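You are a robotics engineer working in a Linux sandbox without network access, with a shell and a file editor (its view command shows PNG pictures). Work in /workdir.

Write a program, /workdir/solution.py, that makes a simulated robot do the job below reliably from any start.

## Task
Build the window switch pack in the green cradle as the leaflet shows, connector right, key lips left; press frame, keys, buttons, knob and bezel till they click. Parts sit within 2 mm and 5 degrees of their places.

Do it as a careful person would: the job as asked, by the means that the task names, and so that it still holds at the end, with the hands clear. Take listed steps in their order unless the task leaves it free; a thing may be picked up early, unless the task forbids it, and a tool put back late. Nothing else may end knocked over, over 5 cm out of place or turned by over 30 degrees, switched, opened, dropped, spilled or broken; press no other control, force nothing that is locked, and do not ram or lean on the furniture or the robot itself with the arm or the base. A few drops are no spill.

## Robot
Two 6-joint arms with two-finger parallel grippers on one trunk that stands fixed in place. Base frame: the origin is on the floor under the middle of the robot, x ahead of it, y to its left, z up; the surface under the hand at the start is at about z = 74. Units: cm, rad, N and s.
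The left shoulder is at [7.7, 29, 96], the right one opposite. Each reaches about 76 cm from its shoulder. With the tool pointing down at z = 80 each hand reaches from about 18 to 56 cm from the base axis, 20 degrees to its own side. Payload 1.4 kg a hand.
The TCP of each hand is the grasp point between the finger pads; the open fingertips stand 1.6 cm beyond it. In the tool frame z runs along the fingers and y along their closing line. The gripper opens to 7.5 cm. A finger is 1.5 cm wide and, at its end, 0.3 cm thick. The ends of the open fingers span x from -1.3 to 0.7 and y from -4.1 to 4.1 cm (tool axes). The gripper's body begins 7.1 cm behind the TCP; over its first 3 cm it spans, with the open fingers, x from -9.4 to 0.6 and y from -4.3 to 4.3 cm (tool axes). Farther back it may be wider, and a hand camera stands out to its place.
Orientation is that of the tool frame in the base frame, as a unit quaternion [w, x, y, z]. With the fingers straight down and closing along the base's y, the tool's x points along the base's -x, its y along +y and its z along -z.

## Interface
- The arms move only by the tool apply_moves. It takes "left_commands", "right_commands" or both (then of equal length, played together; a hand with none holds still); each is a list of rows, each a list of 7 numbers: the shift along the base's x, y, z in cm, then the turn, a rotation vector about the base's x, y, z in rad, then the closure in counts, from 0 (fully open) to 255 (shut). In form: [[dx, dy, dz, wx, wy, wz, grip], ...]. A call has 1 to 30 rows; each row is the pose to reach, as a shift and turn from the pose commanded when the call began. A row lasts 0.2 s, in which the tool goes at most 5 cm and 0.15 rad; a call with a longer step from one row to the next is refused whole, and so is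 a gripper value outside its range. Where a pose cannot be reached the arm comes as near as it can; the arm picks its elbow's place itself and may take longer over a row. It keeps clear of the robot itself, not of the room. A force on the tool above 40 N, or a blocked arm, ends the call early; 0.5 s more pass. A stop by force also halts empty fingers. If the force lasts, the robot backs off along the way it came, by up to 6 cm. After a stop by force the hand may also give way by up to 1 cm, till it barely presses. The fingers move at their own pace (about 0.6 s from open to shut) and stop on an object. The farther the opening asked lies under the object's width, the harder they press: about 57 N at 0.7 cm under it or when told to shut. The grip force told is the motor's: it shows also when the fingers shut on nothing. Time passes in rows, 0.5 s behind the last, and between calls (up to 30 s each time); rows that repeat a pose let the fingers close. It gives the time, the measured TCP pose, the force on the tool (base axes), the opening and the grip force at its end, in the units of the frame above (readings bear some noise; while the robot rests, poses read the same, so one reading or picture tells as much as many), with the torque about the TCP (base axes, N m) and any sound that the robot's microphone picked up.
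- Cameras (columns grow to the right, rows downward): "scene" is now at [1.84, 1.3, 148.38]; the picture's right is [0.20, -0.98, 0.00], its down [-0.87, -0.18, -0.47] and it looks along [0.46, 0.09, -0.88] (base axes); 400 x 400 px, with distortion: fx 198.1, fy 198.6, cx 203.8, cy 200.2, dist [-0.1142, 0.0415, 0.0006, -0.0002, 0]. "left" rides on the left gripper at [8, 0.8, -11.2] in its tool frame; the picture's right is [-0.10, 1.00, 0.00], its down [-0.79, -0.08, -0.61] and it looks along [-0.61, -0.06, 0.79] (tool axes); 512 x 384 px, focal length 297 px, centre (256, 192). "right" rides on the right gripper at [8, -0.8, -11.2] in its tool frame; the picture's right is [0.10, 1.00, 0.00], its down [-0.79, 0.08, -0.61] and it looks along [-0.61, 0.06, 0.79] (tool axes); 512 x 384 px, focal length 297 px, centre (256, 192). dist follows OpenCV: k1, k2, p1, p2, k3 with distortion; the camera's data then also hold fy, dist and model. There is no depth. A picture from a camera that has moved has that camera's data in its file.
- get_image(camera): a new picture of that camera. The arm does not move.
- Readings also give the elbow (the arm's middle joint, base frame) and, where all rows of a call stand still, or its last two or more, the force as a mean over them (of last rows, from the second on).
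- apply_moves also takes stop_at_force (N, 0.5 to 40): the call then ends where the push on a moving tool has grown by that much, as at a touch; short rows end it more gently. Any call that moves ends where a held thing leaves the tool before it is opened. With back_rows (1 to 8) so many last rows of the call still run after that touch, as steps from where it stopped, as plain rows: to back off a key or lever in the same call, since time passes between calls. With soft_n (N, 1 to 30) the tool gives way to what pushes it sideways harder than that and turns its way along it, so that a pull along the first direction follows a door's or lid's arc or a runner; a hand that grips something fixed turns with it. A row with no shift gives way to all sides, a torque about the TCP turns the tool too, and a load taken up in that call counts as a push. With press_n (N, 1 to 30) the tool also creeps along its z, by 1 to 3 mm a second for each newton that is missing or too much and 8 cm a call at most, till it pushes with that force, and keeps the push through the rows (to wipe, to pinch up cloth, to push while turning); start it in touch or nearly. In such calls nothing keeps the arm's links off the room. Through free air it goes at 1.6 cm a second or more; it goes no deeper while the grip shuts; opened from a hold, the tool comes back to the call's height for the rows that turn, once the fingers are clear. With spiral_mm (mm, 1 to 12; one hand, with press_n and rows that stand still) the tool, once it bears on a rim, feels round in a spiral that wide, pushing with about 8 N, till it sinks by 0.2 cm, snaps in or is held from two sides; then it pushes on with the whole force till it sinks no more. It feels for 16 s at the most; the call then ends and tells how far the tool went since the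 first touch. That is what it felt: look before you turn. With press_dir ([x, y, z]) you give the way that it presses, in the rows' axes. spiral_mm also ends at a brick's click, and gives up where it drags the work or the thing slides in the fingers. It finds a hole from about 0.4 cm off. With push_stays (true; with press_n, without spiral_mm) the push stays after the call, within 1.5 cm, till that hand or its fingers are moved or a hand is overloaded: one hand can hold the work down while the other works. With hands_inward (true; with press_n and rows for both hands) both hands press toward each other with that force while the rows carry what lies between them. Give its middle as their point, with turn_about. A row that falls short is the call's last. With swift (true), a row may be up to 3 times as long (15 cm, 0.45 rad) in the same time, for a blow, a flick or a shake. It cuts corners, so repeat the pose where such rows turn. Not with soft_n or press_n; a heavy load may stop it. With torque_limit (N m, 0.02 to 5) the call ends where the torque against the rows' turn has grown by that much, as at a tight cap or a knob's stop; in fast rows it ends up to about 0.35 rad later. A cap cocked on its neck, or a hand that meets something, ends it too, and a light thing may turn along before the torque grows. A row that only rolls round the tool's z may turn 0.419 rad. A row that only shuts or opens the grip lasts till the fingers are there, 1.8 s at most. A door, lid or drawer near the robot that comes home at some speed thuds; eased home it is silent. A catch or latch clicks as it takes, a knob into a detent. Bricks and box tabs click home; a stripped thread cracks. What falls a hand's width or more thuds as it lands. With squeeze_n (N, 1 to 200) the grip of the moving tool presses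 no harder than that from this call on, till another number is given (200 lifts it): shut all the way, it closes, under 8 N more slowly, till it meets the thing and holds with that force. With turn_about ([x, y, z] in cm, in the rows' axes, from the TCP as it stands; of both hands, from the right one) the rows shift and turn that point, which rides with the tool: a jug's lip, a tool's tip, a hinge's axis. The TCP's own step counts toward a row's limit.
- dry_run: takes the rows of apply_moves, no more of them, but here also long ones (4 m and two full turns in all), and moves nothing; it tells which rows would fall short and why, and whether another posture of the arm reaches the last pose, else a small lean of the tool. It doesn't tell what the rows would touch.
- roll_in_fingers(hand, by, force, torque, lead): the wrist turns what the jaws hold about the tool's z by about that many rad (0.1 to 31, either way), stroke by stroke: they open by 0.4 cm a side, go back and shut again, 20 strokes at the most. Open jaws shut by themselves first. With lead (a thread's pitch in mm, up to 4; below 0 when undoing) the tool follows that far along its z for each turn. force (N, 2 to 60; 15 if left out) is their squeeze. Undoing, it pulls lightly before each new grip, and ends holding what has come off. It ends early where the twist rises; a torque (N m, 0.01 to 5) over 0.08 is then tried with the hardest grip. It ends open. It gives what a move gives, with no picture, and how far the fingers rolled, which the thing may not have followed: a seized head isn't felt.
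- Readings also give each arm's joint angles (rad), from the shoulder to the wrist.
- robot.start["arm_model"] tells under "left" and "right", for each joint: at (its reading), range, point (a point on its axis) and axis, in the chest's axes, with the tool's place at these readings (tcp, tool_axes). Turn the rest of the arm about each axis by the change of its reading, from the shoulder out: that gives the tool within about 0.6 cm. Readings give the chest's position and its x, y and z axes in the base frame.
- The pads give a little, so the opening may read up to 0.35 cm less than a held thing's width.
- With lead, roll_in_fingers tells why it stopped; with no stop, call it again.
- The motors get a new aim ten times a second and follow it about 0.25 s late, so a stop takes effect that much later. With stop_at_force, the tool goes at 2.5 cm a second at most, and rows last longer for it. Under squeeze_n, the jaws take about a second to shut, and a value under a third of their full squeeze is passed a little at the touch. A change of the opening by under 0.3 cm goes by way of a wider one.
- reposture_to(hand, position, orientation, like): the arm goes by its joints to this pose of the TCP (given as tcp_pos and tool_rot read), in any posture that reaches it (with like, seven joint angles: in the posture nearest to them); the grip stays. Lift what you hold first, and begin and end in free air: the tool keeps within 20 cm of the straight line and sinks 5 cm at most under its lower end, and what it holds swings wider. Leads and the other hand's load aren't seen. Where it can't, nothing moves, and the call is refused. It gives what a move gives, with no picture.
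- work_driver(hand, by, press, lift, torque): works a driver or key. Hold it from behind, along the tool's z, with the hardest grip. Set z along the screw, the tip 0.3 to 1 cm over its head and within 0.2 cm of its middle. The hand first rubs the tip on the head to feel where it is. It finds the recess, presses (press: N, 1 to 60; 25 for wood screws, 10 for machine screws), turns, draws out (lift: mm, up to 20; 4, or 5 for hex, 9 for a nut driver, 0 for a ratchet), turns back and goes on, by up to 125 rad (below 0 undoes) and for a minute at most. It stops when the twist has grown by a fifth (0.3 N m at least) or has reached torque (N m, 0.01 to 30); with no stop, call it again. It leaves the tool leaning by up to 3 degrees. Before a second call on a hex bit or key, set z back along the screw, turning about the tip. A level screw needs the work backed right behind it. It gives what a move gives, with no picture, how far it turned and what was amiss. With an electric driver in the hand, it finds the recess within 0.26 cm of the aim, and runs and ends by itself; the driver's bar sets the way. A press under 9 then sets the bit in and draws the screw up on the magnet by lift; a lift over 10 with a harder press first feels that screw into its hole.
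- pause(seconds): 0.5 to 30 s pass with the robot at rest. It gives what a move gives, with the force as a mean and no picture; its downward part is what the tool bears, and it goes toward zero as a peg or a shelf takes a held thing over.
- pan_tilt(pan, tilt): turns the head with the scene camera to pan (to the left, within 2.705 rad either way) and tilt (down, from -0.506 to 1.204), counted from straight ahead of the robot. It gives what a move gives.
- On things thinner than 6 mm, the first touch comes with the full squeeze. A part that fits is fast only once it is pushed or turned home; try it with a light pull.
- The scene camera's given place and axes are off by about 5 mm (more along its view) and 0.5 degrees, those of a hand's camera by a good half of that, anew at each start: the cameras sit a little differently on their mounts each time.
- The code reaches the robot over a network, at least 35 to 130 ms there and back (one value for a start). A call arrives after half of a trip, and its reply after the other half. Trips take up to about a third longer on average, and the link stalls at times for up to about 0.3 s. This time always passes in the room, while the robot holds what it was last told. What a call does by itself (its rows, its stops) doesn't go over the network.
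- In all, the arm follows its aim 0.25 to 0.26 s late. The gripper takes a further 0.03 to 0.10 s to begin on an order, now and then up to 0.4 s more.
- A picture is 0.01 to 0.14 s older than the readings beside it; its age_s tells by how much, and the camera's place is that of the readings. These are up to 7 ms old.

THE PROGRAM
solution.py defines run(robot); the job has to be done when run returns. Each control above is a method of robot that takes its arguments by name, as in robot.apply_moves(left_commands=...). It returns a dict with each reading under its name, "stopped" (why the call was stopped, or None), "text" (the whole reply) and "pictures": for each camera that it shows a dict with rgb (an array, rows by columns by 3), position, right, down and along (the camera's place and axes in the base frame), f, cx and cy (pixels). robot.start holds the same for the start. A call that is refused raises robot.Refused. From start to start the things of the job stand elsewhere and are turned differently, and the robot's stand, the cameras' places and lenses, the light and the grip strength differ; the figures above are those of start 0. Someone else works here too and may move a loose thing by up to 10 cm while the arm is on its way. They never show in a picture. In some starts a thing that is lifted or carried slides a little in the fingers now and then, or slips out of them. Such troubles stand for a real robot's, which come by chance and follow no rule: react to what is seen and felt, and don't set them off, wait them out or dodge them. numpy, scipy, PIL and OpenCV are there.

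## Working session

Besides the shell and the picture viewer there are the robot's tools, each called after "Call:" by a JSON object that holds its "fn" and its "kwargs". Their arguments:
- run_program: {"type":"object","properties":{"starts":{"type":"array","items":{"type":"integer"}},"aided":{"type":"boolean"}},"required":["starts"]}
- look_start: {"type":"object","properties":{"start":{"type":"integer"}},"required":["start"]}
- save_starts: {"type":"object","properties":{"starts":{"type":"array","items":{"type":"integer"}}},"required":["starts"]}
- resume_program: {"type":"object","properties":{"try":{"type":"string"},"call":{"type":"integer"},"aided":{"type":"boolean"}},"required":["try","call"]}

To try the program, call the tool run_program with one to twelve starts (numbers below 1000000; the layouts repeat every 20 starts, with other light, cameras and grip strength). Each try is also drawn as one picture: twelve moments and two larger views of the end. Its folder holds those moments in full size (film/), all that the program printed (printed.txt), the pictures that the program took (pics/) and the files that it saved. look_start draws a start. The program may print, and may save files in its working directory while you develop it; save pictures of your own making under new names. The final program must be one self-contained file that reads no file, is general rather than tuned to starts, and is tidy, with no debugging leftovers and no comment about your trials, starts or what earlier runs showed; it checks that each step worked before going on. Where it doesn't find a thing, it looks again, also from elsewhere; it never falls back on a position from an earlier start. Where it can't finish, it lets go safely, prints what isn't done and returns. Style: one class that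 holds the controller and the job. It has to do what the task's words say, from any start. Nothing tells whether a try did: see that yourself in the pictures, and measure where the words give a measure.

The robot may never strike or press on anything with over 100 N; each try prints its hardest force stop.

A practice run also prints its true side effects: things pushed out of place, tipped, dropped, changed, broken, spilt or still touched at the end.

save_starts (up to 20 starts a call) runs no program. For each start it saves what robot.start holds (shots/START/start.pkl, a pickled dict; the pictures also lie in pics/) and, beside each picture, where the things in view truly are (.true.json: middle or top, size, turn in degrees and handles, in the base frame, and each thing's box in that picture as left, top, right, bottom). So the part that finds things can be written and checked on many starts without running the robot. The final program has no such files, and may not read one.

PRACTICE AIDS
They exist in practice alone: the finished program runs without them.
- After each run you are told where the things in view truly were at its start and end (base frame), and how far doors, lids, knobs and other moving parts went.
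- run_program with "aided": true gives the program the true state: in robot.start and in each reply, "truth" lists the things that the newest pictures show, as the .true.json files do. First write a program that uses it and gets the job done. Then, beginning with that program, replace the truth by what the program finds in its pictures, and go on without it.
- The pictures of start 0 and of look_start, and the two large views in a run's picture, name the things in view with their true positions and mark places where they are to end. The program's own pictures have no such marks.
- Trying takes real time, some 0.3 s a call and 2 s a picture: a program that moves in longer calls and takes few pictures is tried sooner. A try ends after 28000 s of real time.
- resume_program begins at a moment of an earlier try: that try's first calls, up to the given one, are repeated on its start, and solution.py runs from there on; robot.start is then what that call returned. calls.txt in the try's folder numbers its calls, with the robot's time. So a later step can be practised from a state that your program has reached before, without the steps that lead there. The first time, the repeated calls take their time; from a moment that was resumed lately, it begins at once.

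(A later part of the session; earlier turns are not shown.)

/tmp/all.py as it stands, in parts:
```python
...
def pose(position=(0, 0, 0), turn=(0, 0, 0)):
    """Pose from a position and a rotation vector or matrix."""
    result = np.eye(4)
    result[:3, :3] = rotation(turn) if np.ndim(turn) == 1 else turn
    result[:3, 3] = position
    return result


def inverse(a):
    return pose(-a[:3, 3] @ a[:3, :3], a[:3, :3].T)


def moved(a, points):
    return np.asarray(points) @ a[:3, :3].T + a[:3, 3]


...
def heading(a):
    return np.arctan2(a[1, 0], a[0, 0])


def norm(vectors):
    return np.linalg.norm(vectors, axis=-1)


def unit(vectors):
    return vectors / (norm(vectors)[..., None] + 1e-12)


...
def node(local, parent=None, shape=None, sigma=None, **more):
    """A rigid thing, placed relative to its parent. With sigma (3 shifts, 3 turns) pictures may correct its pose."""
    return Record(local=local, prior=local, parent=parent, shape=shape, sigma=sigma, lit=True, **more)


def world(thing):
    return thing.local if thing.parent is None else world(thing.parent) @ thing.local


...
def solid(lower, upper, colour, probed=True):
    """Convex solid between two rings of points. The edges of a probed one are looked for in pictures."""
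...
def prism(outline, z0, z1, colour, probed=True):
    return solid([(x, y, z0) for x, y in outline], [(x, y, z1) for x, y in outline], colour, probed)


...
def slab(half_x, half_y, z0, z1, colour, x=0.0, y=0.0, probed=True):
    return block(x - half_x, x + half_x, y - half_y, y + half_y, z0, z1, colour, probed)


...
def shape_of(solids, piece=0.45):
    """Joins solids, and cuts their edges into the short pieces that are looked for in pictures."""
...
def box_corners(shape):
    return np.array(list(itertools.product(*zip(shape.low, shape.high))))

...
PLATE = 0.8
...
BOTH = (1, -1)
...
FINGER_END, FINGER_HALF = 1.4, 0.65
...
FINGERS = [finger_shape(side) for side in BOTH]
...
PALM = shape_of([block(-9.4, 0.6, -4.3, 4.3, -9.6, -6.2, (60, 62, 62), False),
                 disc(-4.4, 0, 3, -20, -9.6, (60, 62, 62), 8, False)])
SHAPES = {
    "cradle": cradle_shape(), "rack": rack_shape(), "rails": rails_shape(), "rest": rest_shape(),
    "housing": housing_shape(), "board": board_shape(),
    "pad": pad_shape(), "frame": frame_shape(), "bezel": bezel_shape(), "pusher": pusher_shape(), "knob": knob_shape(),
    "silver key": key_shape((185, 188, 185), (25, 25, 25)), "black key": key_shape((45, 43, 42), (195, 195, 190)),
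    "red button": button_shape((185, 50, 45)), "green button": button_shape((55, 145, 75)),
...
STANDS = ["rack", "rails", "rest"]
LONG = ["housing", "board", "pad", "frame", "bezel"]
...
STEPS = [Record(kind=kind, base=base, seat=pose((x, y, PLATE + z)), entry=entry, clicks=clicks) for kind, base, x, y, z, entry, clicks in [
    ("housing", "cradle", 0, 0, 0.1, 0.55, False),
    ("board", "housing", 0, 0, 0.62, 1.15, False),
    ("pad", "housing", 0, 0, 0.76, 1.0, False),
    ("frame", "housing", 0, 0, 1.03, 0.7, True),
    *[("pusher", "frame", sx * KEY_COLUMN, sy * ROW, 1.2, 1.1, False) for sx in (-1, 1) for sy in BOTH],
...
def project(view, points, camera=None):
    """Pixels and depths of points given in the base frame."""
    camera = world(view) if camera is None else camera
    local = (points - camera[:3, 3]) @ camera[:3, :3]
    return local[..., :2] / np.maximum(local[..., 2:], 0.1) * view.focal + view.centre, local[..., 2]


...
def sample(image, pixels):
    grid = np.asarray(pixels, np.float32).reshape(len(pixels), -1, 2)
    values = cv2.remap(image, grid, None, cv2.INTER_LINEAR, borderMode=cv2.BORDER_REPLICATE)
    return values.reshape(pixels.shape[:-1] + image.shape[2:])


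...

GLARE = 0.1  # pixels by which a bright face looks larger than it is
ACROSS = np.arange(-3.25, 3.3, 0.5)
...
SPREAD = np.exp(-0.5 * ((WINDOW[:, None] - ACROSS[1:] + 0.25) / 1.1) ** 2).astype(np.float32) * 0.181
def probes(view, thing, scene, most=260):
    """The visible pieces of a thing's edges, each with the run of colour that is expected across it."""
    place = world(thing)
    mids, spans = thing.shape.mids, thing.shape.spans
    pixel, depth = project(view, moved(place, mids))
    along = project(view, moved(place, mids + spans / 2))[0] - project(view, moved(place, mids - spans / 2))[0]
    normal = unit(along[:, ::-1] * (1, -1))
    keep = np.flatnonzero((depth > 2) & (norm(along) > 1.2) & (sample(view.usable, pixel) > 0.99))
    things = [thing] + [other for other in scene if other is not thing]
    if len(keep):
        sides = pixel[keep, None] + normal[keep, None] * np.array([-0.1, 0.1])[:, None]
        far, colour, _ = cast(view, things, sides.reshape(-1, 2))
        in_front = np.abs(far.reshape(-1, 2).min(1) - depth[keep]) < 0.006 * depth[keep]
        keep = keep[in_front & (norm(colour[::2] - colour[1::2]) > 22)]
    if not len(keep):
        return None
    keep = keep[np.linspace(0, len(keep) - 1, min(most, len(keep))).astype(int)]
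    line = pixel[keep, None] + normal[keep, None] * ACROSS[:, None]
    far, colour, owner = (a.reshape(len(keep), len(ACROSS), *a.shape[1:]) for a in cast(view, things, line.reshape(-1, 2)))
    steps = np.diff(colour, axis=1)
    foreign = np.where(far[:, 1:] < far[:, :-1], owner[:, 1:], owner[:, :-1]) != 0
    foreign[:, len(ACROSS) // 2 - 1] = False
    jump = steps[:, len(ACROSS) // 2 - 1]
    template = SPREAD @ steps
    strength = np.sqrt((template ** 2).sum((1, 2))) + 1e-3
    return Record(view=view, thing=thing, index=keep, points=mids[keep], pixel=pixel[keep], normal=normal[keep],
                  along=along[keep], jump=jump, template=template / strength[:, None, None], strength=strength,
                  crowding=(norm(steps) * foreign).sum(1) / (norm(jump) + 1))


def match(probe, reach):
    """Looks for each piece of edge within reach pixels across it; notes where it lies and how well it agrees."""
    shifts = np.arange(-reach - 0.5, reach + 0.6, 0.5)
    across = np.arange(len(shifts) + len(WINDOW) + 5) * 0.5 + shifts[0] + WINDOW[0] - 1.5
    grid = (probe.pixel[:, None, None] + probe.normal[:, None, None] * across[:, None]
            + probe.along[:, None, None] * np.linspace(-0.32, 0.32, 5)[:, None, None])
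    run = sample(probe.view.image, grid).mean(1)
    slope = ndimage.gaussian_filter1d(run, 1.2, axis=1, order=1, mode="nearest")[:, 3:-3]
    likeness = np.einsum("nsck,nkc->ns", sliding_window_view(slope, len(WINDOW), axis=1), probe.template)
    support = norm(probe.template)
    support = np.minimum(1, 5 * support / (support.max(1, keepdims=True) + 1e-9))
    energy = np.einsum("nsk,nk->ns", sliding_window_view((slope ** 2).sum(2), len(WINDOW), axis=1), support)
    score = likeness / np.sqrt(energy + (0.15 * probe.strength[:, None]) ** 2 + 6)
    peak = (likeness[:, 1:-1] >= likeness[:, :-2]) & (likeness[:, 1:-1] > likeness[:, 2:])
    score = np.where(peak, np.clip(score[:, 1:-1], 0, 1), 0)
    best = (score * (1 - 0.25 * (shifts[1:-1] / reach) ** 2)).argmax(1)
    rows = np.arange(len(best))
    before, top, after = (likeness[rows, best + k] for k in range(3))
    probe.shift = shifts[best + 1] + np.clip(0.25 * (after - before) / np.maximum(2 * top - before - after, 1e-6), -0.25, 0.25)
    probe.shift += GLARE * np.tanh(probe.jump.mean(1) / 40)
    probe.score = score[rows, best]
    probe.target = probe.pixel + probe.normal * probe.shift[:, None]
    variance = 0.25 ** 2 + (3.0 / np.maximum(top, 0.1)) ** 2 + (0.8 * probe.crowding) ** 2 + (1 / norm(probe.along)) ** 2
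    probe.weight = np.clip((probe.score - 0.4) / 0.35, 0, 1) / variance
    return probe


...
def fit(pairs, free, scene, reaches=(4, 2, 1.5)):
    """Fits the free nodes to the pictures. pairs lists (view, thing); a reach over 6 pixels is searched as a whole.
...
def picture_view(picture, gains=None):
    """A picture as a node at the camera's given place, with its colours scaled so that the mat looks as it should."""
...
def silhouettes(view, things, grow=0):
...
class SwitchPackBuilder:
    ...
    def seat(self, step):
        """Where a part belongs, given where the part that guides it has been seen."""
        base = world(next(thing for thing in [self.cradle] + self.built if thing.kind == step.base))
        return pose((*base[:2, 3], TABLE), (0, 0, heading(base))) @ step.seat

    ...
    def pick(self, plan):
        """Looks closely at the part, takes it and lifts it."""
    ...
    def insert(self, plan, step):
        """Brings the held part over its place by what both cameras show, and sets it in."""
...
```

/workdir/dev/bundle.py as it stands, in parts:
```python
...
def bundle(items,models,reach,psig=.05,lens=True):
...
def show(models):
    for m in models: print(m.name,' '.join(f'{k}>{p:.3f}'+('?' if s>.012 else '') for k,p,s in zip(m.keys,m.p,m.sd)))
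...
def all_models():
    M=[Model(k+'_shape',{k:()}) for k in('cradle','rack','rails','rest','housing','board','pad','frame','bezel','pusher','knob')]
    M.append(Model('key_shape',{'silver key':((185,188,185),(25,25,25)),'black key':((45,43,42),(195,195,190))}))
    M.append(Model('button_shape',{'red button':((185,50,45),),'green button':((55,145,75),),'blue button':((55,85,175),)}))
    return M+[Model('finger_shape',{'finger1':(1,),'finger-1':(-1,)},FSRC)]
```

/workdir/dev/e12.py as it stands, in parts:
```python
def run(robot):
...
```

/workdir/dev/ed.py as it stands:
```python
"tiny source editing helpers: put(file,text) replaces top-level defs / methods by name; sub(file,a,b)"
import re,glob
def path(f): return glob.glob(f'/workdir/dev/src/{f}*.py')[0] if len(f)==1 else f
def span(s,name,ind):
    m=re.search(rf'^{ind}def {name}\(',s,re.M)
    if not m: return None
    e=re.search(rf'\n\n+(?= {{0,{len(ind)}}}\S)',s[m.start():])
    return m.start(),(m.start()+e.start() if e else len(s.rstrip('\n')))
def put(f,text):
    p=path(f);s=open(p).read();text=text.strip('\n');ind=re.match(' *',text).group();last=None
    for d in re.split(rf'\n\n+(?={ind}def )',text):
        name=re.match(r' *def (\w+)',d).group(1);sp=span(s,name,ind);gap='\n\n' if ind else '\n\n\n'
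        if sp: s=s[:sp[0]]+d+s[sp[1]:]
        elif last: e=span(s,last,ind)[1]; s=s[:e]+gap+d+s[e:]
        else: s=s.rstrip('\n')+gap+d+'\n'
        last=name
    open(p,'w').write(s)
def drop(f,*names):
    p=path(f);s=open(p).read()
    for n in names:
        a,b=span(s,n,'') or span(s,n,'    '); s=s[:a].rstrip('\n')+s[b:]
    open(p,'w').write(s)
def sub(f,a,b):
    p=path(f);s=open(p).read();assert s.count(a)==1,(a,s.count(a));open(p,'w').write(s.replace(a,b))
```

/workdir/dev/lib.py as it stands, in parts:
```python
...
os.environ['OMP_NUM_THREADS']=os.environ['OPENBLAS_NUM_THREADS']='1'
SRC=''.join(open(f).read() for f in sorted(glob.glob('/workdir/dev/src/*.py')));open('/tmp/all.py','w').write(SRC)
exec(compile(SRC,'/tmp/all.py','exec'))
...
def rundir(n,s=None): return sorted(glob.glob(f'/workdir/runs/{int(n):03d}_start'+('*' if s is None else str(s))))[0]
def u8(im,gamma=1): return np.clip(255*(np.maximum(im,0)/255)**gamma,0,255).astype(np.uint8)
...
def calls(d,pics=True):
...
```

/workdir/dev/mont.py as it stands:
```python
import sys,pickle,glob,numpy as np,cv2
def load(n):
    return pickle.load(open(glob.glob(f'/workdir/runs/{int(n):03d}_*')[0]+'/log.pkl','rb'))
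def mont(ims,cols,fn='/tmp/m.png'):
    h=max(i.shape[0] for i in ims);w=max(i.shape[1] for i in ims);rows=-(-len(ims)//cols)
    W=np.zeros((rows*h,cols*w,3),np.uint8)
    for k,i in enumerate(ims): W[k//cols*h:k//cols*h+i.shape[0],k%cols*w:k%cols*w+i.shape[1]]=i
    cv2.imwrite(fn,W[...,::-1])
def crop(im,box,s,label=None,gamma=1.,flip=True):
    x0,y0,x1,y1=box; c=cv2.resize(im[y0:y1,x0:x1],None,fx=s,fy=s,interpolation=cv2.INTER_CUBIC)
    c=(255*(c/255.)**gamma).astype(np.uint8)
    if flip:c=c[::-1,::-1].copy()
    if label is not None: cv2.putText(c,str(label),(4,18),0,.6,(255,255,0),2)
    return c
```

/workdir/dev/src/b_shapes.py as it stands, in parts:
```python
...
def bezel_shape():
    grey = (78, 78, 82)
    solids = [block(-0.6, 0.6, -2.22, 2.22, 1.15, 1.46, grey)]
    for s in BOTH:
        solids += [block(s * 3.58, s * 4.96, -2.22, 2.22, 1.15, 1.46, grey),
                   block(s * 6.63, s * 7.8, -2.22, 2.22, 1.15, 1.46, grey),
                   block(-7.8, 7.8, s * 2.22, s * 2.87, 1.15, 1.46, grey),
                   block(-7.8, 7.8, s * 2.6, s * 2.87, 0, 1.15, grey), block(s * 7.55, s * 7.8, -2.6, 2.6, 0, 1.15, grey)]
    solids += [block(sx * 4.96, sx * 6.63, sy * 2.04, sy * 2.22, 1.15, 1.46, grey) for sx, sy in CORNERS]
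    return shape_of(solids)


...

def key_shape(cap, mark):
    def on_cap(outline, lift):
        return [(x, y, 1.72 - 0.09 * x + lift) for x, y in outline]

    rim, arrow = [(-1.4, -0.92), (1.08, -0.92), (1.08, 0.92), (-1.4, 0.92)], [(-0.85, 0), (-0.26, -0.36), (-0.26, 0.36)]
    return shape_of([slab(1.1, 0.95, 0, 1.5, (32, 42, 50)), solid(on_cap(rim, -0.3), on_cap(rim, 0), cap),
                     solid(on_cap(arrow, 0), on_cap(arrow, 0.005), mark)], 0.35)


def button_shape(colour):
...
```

View /tmp/m.png

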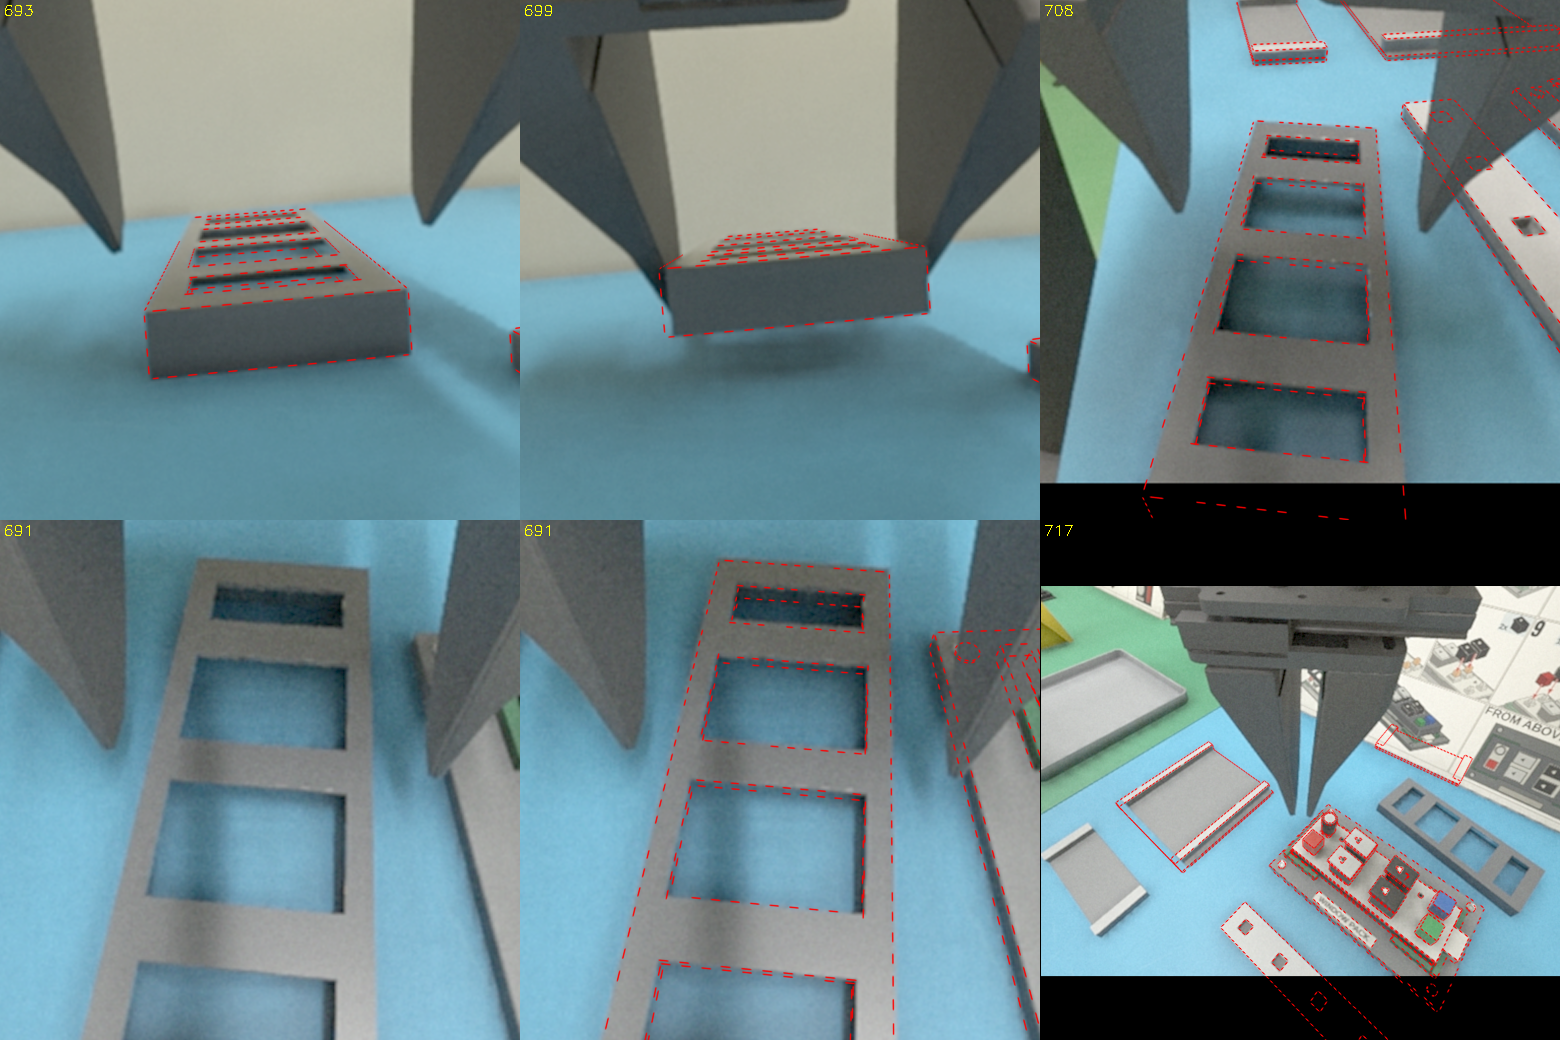

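```bash
cd /workdir/dev; cat >> lib.py <<'E'
def looks(run,s,pick=lambda m:True):
    "yields (mark, views, things, scene) with the logged poses"
    C=calls(rundir(run,s),False);gains={}
    for i,c in enumerate(C):
        if c[0]=='mark' and c[1]['tag']=='look' and pick(c[1]):
            m=c[1];things=[node(t['pose'],shape=SHAPES[t['kind']],kind=t['kind'],t=t) for t in m['things']];F=[];P=[]
            for t in things: t.lit=not t.t['held'] or t.kind in LONG
            for a in m['arms']:
                h=node(a['hand']);F+=[node(pose((0,sd*a['gap']/2,0)),h,f,kind='finger') for sd,f in zip(BOTH,FINGERS)];P.append(node(np.eye(4),h,PALM,kind='palm'))
            V=[]
            for g,cam in zip([x for x in C[max(i-6,0):i] if x[0]=='get_image'][-len(m['cams']):],m['cams']):
                (name,p),=g[2]['pictures'].items();v=picture_view({**p,'rgb':cv2.imread(p['file'])[...,::-1]},gains.get(name));gains[name]=v.gains
                v.local=v.prior=cam;v.usable[288:]=0;v.usable*=~silhouettes(v,F,2);v.name=name;v.cam=(run,s,name);v.truth=g[2].get('truth');V.append(v)
            yield m,V,things,things+F+P
E
cat > /tmp/a.py <<'E'
import sys;sys.path.insert(0,'/workdir/dev')
from ed import *
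sub('c','''    template = SPREAD @ steps
''','''    hue_change = norm(unit(colour[:, len(ACROSS) // 2 - 1] + 25) - unit(colour[:, len(ACROSS) // 2] + 25))
    muting = np.float32(np.clip(MUTE[0] * hue_change, 0, MUTE[1]))[:, None, None]
    template = SPREAD @ (steps - muting * steps.mean(2, keepdims=True))
''')
sub('c','along=along[keep], jump=jump,','along=along[keep], jump=jump, muting=muting,')
sub('c','''    slope = ndimage.gaussian_filter1d(run,''','''    run -= probe.muting * run.mean(2, keepdims=True)
    slope = ndimage.gaussian_filter1d(run,''')
sub('c','GLARE = 0.1','MUTE = [3, 0.6]\nGLARE = 0.1')
E
python3 /tmp/a.py; cat > t.py <<'E'
from lib import *
import collections
R=collections.defaultdict(list);rng=np.random.default_rng(0);VAR=[(0,0),(2.5,.45),(3.5,.65),(5,.85)]
for s in(1,4):
  for m,V,things,scene in looks(15,s,lambda m:m['n']%4==0 or m['n']>688 and any(t['kind']=='bezel' for t in m['things'])):
    for v in V:
      for t in things:
        if t.t['count']<15 or (t.t['share']<.45 and t.kind!='bezel') or t.kind in STANDS: continue
        r=[];d=pose((*unit(rng.normal(size=2))*.6,0),(0,0,.15))
        for var in VAR:
            MUTE[:]=var;t.local=t.prior;a=fit([(v,t)],[],scene,(1.5,))
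            if a.count[0]<12:break
            p=a.found[0];t.local=t.prior@d;b=fit([(v,t)],[],scene,(1.5,));t.local=t.prior;r.append((a.share[0],b.share[0],np.median(abs(p.shift[p.score>.5])) if (p.score>.5).any() else 1))
        else: R[t.kind+'HBL'[0 if t.t['held'] else 1 if t.t['built'] else 2]].append(r)
for k in sorted(R):
    r=np.array(R[k]);print(f'{k:14}{len(r):3}',r[:,:,0].mean(0),np.percentile(r[:,:,0],15,axis=0),r[:,:,1].mean(0),r[:,:,2].mean(0))
E
time python3 t.py
```

```text
bezelH          2 [0.93 0.92 0.91 0.9 ] [0.91 0.9  0.89 0.88] [0.58 0.57 0.56 0.55] [0.16 0.15 0.16 0.16]
bezelL        150 [0.76 0.79 0.81 0.82] [0.64 0.68 0.69 0.72] [0.2  0.19 0.19 0.2 ] [0.19 0.18 0.19 0.21]
black keyB     56 [0.64 0.63 0.63 0.63] [0.43 0.39 0.43 0.43] [0.17 0.17 0.17 0.17] [0.43 0.43 0.44 0.45]
black keyH     11 [0.84 0.84 0.84 0.83] [0.72 0.71 0.71 0.71] [0.1  0.1  0.11 0.11] [0.24 0.24 0.25 0.25]
black keyL     25 [0.79 0.79 0.78 0.77] [0.66 0.64 0.63 0.63] [0.17 0.16 0.16 0.17] [0.32 0.34 0.35 0.37]
blue buttonB    4 [0.85 0.87 0.88 0.87] [0.76 0.79 0.8  0.78] [0.15 0.15 0.15 0.13] [0.21 0.23 0.22 0.27]
blue buttonL    2 [0.96 0.96 0.95 0.95] [0.94 0.94 0.93 0.92] [0.3  0.3  0.29 0.28] [0.21 0.23 0.21 0.18]
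boardB         10 [0.9  0.92 0.93 0.83] [0.8  0.82 0.86 0.68] [0.2  0.16 0.14 0.12] [0.22 0.21 0.21 0.26]
boardH          9 [0.81 0.81 0.8  0.79] [0.81 0.81 0.77 0.73] [0.1  0.09 0.09 0.09] [0.22 0.25 0.29 0.32]
boardL          4 [0.75 0.75 0.75 0.72] [0.66 0.66 0.65 0.63] [0.13 0.12 0.11 0.13] [0.18 0.18 0.21 0.24]
cradleL       159 [0.84 0.87 0.87 0.87] [0.78 0.81 0.82 0.81] [0.15 0.14 0.13 0.13] [0.33 0.33 0.34 0.37]
frameB        105 [0.72 0.72 0.73 0.73] [0.54 0.56 0.57 0.58] [0.16 0.16 0.16 0.16] [0.29 0.29 0.29 0.3 ]
frameH         10 [0.64 0.65 0.65 0.65] [0.48 0.49 0.51 0.51] [0.1 0.1 0.1 0.1] [0.26 0.27 0.28 0.28]
frameL         10 [0.82 0.81 0.8  0.79] [0.85 0.85 0.85 0.84] [0.17 0.16 0.16 0.16] [0.29 0.3  0.31 0.3 ]
green buttonB   3 [0.84 0.86 0.88 0.92] [0.74 0.78 0.82 0.87] [0.1  0.09 0.07 0.07] [0.16 0.16 0.18 0.27]
green buttonL  15 [0.91 0.93 0.93 0.93] [0.82 0.86 0.88 0.89] [0.11 0.09 0.08 0.08] [0.22 0.23 0.24 0.25]
housingB      110 [0.74 0.75 0.75 0.75] [0.59 0.59 0.59 0.58] [0.26 0.26 0.26 0.26] [0.3  0.3  0.31 0.32]
housingH        8 [0.63 0.64 0.64 0.64] [0.6  0.61 0.62 0.63] [0.15 0.15 0.15 0.14] [0.24 0.23 0.24 0.26]
housingL        2 [0.97 0.98 0.98 0.98] [0.96 0.97 0.97 0.97] [0.11 0.11 0.12 0.12] [0.14 0.13 0.13 0.14]
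knobB          20 [0.89 0.9  0.89 0.86] [0.84 0.83 0.82 0.81] [0.14 0.14 0.15 0.16] [0.23 0.24 0.25 0.26]
knobH           3 [0.88 0.88 0.88 0.88] [0.82 0.82 0.82 0.82] [0.08 0.08 0.08 0.08] [0.27 0.24 0.24 0.26]
knobL          27 [0.89 0.89 0.9  0.9 ] [0.8  0.79 0.78 0.79] [0.1  0.1  0.1  0.11] [0.32 0.33 0.32 0.33]
padB            5 [0.89 0.89 0.89 0.85] [0.81 0.81 0.82 0.79] [0.15 0.14 0.14 0.14] [0.15 0.15 0.15 0.16]
padH            8 [0.73 0.74 0.73 0.72] [0.64 0.6  0.62 0.57] [0.12 0.12 0.12 0.11] [0.22 0.22 0.22 0.24]
padL            8 [0.79 0.73 0.67 0.64] [0.72 0.7  0.66 0.63] [0.18 0.16 0.14 0.13] [0.22 0.22 0.21 0.23]
pusherB        75 [0.76 0.77 0.77 0.76] [0.62 0.64 0.61 0.58] [0.12 0.11 0.1  0.09] [0.35 0.35 0.37 0.38]
pusherH         2 [0.92 0.94 0.96 0.97] [0.9  0.93 0.96 0.97] [0.23 0.17 0.13 0.09] [0.44 0.41 0.35 0.38]
pusherL        64 [0.92 0.92 0.91 0.91] [0.85 0.85 0.86 0.85] [0.12 0.12 0.13 0.13] [0.3  0.3  0.3  0.31]
red buttonB     4 [0.64 0.68 0.73 0.76] [0.51 0.54 0.61 0.63] [0.24 0.25 0.25 0.23] [0.31 0.28 0.29 0.33]
red buttonL    13 [0.91 0.94 0.95 0.95] [0.81 0.92 0.94 0.94] [0.15 0.15 0.16 0.15] [0.26 0.26 0.26 0.26]
silver keyB    71 [0.66 0.67 0.67 0.66] [0.49 0.5  0.49 0.49] [0.14 0.14 0.14 0.14] [0.37 0.37 0.37 0.38]
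silver keyH    11 [0.83 0.82 0.81 0.8 ] [0.69 0.7  0.7  0.7 ] [0.13 0.13 0.14 0.15] [0.26 0.27 0.28 0.33]
silver keyL    53 [0.77 0.79 0.8  0.8 ] [0.64 0.66 0.69 0.69] [0.17 0.17 0.17 0.17] [0.33 0.33 0.33 0.35]
real	0m46.263s
user	0m46.161s
sys	0m0.084s
```

```bash
cd /workdir/dev; cat > t.py <<'E'
from lib import *
out={}
for run,s in((15,1),(15,4),(15,0),(14,10)):
  for m,V,things,scene in looks(run,s):
    for v in V:
      for t in things:
        if ('key' in t.kind) and t.t['share']>.6:
            W=world(t);c=moved(W,(0,0,.9));px,d=project(v,c)
            if d<19 and d>3 and sample(v.usable,project(v,moved(W,box_corners(t.shape)))[0]).mean()>.8:
                e=unit(moved(inverse(W),v.local[:3,3]));key=(t.kind,round(np.degrees(np.arctan2(abs(e[1]),e[0]))/36),e[2]>.6)
                if key not in out or d<out[key][0]:
                    S=195;k=S/2/(1.9*297/d);M=np.array([[-k,0,S/2+k*px[0]],[0,-k,S/2+k*px[1]]]);o=u8(cv2.warpAffine(v.image,M,(S,S),flags=cv2.INTER_CUBIC),.6)[...,::-1].copy();o2=o.copy();q=probes(v,t,scene)
                    for x,dd in zip(q.pixel,q.along) if q else []: cv2.line(o2,*[tuple(((M@np.r_[x+sg*dd*.22,1])*16).astype(int)) for sg in(1,-1)],(0,0,255),1,cv2.LINE_AA,4)
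                    out[key]=d,np.vstack([o,o2])
ims=[out[k][1] for k in sorted(out,reverse=True)][:16];ims+=[0*ims[0]]*(-len(ims)%8)
cv2.imwrite('/tmp/m.png',np.vstack([np.hstack(ims[i:i+8]) for i in range(0,len(ims),8)]))
E
time python3 t.py
```

```text
real	0m6.958s
user	0m6.706s
sys	0m0.221s
```

View /tmp/m.png

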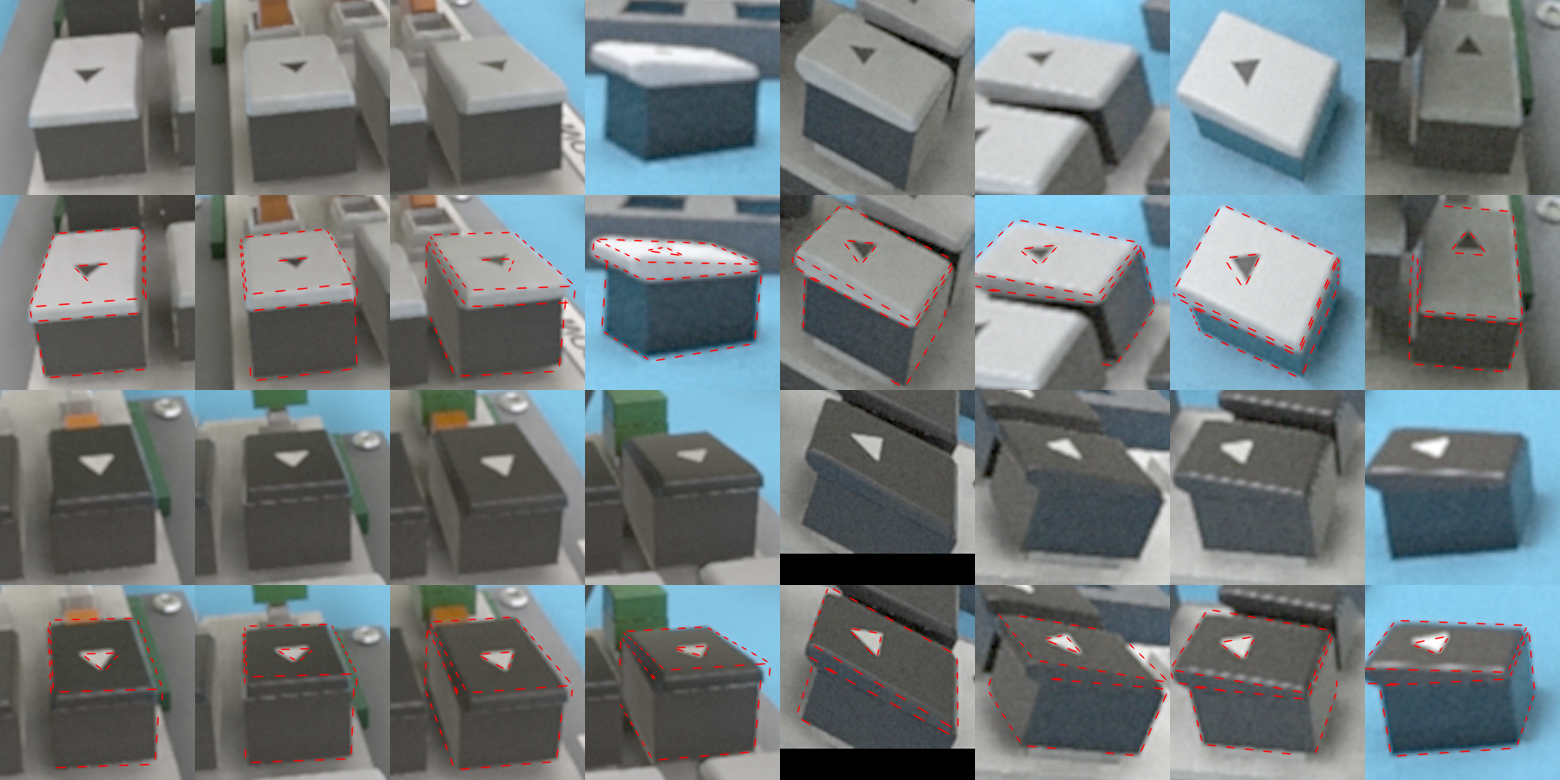

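```bash
cd /workdir/dev; cat > /tmp/a.py <<'E'
import sys;sys.path.insert(0,'/workdir/dev')
from ed import *
sub('c','MUTE = [3, 0.6]\n','');sub('c','np.clip(MUTE[0] * hue_change, 0, MUTE[1])','np.clip(2.5 * hue_change, 0, 0.55)')
put('b','''
def key_shape(cap, mark):
    def section(x, low, top):
        return [(x, s * y, z) for s in BOTH for y, z in ((0.93, low), (0.93, top - 0.12), (0.81, top))[::s]]

    sections = [section(-1.4, 1.6, 1.83), section(-0.1, 1.51, 1.81), section(1.08, 1.43, 1.63)]
    arrow = prism([(-0.85, 0), (-0.26, -0.36), (-0.26, 0.36)], 1.82, 1.84, mark)
    return shape_of([slab(1.1, 0.95, 0, 1.55, (40, 45, 50)), arrow, *(solid(a, b, cap) for a, b in zip(sections, sections[1:]))], 0.35)
''')
sub('b','grey = (78, 78, 82)','grey = (92, 92, 95)')
E
python3 /tmp/a.py; cat > k5.py <<'E'
from bundle import *
items=[];packs={}
for run,s in eval(sys.argv[1]):
    keep={};cr=None;last=None
    for m,V,things,scene in looks(run,s):
        if m['n']<22 or not any(t.t['share']>.7 and t.t['count']>100 for t in things): continue
        c=np.array([v.local[:3,3] for v in V])
        if last is not None and last.shape==c.shape and abs(c-last).max()<.8: continue
        last=c;B=inverse(m['bench']);sc=[];good=[]
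        for t in scene:
            P=B@world(t)
            if t.kind in('finger','palm'): sc.append(node(P,shape=t.shape,kind=t.kind));continue
            if t.kind=='cradle': n=keep.setdefault('c',node(pose((0,0,PLATE)),shape=t.shape,kind=t.kind))
            elif t.t['held']: n=node(P,shape=t.shape,kind=t.kind,sigma=[.1,.1,.1,.04,.04,.04]);n.lit=t.lit
            elif t.t['built']:
                st=min([x for x in STEPS if x.kind==t.kind],key=lambda x:norm(x.seat[:2,3]-P[:2,3]))
                base=keep.setdefault('pack',node(np.eye(4),sigma=[.05,.05,.001,1e-4,1e-4,.005]))
                w=.05 if t.kind in('board','pad','pusher') else .005
                n=keep.setdefault(id(st),node(st.seat@pose(turn=(0,0,np.pi*(P[0,0]<0))),base,shape=t.shape,kind=t.kind,sigma=[w,w,.1,w/20,w/20,w/2],built=True))
            else:
                key=(t.kind,*np.round(P[:2,3]/1.5),round(heading(P)*5));flat=abs(P[2,3])<.2 and P[2,2]>.995
                if flat: P=pose((*P[:2,3],0),(0,0,heading(P)))
                n=keep.setdefault(key,node(P,shape=t.shape,kind=t.kind,sigma=[.3,.3,.002,.0005,.0005,.05] if flat else [.3,.3,.2,.02,.02,.05]))
            sc.append(n)
            if t.t['count']>10 and (t.t['share']>.5 or t.kind=='bezel' and t.t['share']>.3): good.append(n)
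        if (run,s)==(15,1) and 195<m['n']<287: continue
        for v in V:
            v.local=v.prior=B@v.local;v.sigma=[.15,.15,.15,.006,.006,.006];del v.soft
            items.append((v,[g for g in good if norm(world(g)[:3,3]-v.local[:3,3])<32],sc))
    packs[run,s]=keep
print(len(items));M=all_models()[:-1]
for reach in(2.5,2,1.5,1.5): found,lens=bundle(items,M,reach,.04,False)
show(M)
for k,keep in packs.items(): print(k,[(n.kind[:5],round(float(n.local[2,3]-PLATE),2)) for n in keep.values() if hasattr(n,'built')])
pickle.dump({m.name:(m.src,m.keys,m.p,m.sd) for m in M},open('k5.pkl','wb'))
E
time python3 k5.py "[(15,1),(15,4),(15,0)]"
```

```text
340
rows 152668 rms 1.146 mad 0.483
rows 148856 rms 0.742 mad 0.224
rows 147617 rms 0.611 mad 0.19
rows 150713 rms 0.604 mad 0.185
cradle_shape 0.02>0.026 0.08>0.031 0.12>0.128 0.18>0.183 0.38>0.393 0.45>0.452 0.62>0.620 1.27>1.263 2.56>2.561 3.13>3.116 3.14>3.137 3.64>3.641 4.02>4.027 4.03>4.014 4.58>4.571 4.83>4.778 7.5>7.448 7.85>7.807 8.08>8.034 8.41>8.370 9.24>9.190
rack_shape 0.47>0.474 0.85>0.855 0.855>0.849 1.42>1.420 7.63>7.623
rails_shape 0.3>0.259 0.4>0.399 1.27>1.243 5.2>5.226 6.2>6.228 6.55>6.214
rest_shape 0.3>0.195 0.5>0.502 0.97>0.966 2.4>2.387 5.2>5.194 5.7>5.682
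housing_shape 0.15>0.150? 0.42>0.498 0.84>0.888 1.04>1.084 1.12>1.128 1.52>1.520 1.75>1.750? 2.34>2.354 2.5>2.497 7.29>7.244 7.45>7.397 8.88>8.853
board_shape 0.16>0.176 0.165>0.204 0.17>0.165? 0.23>0.222? 0.39>0.398 0.425>0.421 2.2>2.201 7.1>7.106
pad_shape 0.22>0.229 0.25>0.217 0.255>0.219 0.43>0.447 0.435>0.434 2.22>2.220 7.11>7.130
frame_shape 0.22>0.224 0.25>0.184? 0.28>0.305 0.465>0.511 0.5>0.481? 0.505>0.484? 0.545>0.550 0.625>0.658 0.76>0.791? 0.84>0.855 0.87>0.873? 1.27>1.264? 1.275>1.266? 1.43>1.471? 2.15>2.150? 2.52>2.522 7.05>7.050? 7.41>7.409
bezel_shape 0.6>0.603 1.15>1.250 1.46>1.480 2.04>2.046 2.22>2.207 2.6>2.451 2.87>2.854 3.58>3.590 4.96>4.947 6.63>6.618 7.55>7.286 7.8>7.792
pusher_shape 0.08>0.231 0.32>0.298 0.4>0.389 1.92>1.849
knob_shape 0.57>0.554 0.68>0.720 0.74>0.740 1.0>0.944? 1.9>1.955 1.98>1.985 2.0>2.070
key_shape 0.1>0.251 0.12>0.212 0.26>0.238 0.36>0.332 0.81>0.839 0.85>0.728 0.93>0.918 0.95>0.921 1.08>1.036 1.1>1.089 1.4>1.386 1.43>1.405 1.51>1.441 1.55>1.438 1.6>1.540 1.63>1.563 1.81>1.761 1.82>1.804 1.83>1.774 1.84>1.770
button_shape 0.7>0.683 1.48>1.460
(15, 1) [('housi', 0.07), ('board', 0.6), ('pad', 0.73), ('frame', 1.01), ('pushe', 1.16), ('pushe', 1.15), ('pushe', 1.16), ('pushe', 1.15), ('silve', 1.8), ('silve', 1.81), ('black', 1.8), ('black', 1.8), ('red b', 1.92), ('knob', 1.91), ('green', 1.88), ('blue ', 1.89)]
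(15, 4) [('housi', 0.05), ('board', 0.61), ('pad', 0.75), ('frame', 1.02), ('pushe', 1.15), ('pushe', 1.14), ('pushe', 1.14), ('pushe', 1.21), ('silve', 1.82), ('silve', 1.81), ('black', 1.79), ('black', 1.8), ('red b', 1.91), ('knob', 1.91), ('green', 1.9), ('blue ', 1.91)]
(15, 0) [('housi', 0.08), ('board', 0.6), ('pad', 0.74)]
real	0m58.464s
user	0m56.108s
sys	0m2.331s
```

```bash
cd /workdir/dev; cat > t.py <<'E'
from lib import *
for s in(1,4):
  C=calls(rundir(15,s),False);prev=None
  for c in C:
    if c[0]=='mark' and c[1]['tag']=='look':
        m=c[1];h=[t for t in m['things'] if t['held']]
        if h:
            t=h[0];a=min(m['arms'],key=lambda a:norm(a['hand'][:3,3]-t['pose'][:3,3]));G=inverse(t['pose'])@a['hand'];tip=moved(G,[(x,0,FINGER_END) for x in(.65,-.65)])
            prev=(m['n'],t['kind'],tip[:,0],tip[:,2],'tip z on pack',(moved(a['hand'],[(x,0,FINGER_END) for x in(.65,-.65)])[:,2]-74.8),round(np.degrees(np.arcsin(-G[2,0]))))
        elif prev: print(*prev);prev=None
E
python3 t.py;  S=390 G=0.6 python3 show.py 15 1 112::4 196::4 240::2.5 648::2.5
```

```text
65 housing [-2.48 -1.42] [0.3  1.05] tip z on pack [0.45 1.2 ] 35
112 board [ 0.86 -0.36] [-0.7  -0.25] tip z on pack [0.86 1.31] 20
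144 pad [ 0.33 -0.89] [-0.32  0.11] tip z on pack [1.08 1.52] 20
196 frame [ 0.39 -0.83] [-0.39  0.05] tip z on pack [0.87 1.3 ] 20
240 pusher [ 0.01 -0.  ] [1.17 1.54] tip z on pack [2.69 3.06] 17
289 pusher [-0.56  0.73] [1.   0.92] tip z on pack [2.64 2.55] -3
332 pusher [-0.56  0.74] [0.81 0.91] tip z on pack [2.56 2.64] 4
382 pusher [0.3  1.33] [0.94 1.74] tip z on pack [2.51 3.34] 38
409 silver key [ 0.11 -1.1 ] [0.69 1.17] tip z on pack [2.5  2.94] 22
440 silver key [ 0.2  -1.07] [0.6 0.9] tip z on pack [2.39 2.69] 13
468 black key [ 0.25 -1.03] [0.54 0.8 ] tip z on pack [2.34 2.62] 12
498 black key [ 0.37 -0.88] [0.67 1.01] tip z on pack [2.47 2.86] 15
546 red button [0.02 0.01] [0.53 1.02] tip z on pack [2.41 2.95] 22
600 knob [ 0.25 -0.33] [1.34 1.94] tip z on pack [3.31 3.91] 28
648 green button [0.01 0.01] [0.64 0.97] tip z on pack [2.54 2.86] 15
685 blue button [-0.55  0.75] [0.44 0.43] tip z on pack [2.35 2.36] 0
69 housing [-2.76 -1.58] [0.34 0.88] tip z on pack [0.48 1.03] 25
120 board [-0.32  0.86] [-0.46  0.08] tip z on pack [0.85 1.38] 25
168 pad [-0.38  0.8 ] [-0.33  0.21] tip z on pack [1.08 1.62] 25
210 frame [-0.21  0.97] [-0.14  0.41] tip z on pack [0.94 1.49] 25
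244 pusher [-0.27  0.88] [1.17 1.77] tip z on pack [2.56 3.15] 27
284 pusher [-0.23  0.99] [1.2  1.63] tip z on pack [2.57 3.  ] 19
322 pusher [0.2  1.34] [0.76 1.38] tip z on pack [2.53 3.16] 29
338 pusher [-0.12  0.78] [1.17 2.11] tip z on pack [2.1  3.02] 46
371 pusher [-0.25  0.82] [1.22 1.95] tip z on pack [3.45 4.22] 34
408 silver key [0.12 1.12] [0.74 1.57] tip z on pack [2.56 3.39] 39
424 silver key [-0.12 -0.15] [0.27 1.05] tip z on pack [1.11 1.84] 37
458 silver key [-0.13  1.09] [0.88 1.31] tip z on pack [2.74 3.18] 19
488 black key [0.07 1.05] [0.69 1.55] tip z on pack [2.51 3.36] 41
503 black key [-0.15 -0.15] [0.22 1.24] tip z on pack [0.94 1.92] 52
538 black key [-0.14  0.99] [0.81 1.46] tip z on pack [2.64 3.29] 30
577 red button [-0.18  0.86] [0.21 0.99] tip z on pack [2.16 2.93] 37
612 knob [-0.38  0.76] [0.84 1.36] tip z on pack [2.94 3.41] 24
627 green button [-0.43  0.8 ] [0.38 0.82] tip z on pack [1.31 1.76] 20
657 green button [-0.09  0.95] [0.42 1.19] tip z on pack [2.37 3.14] 37
687 blue button [0.17 1.22] [0.47 1.23] tip z on pack [2.44 3.2 ] 36
701 bezel [5.79 4.96] [0.11 1.11] tip z on pack [1.27 2.26] 50
```

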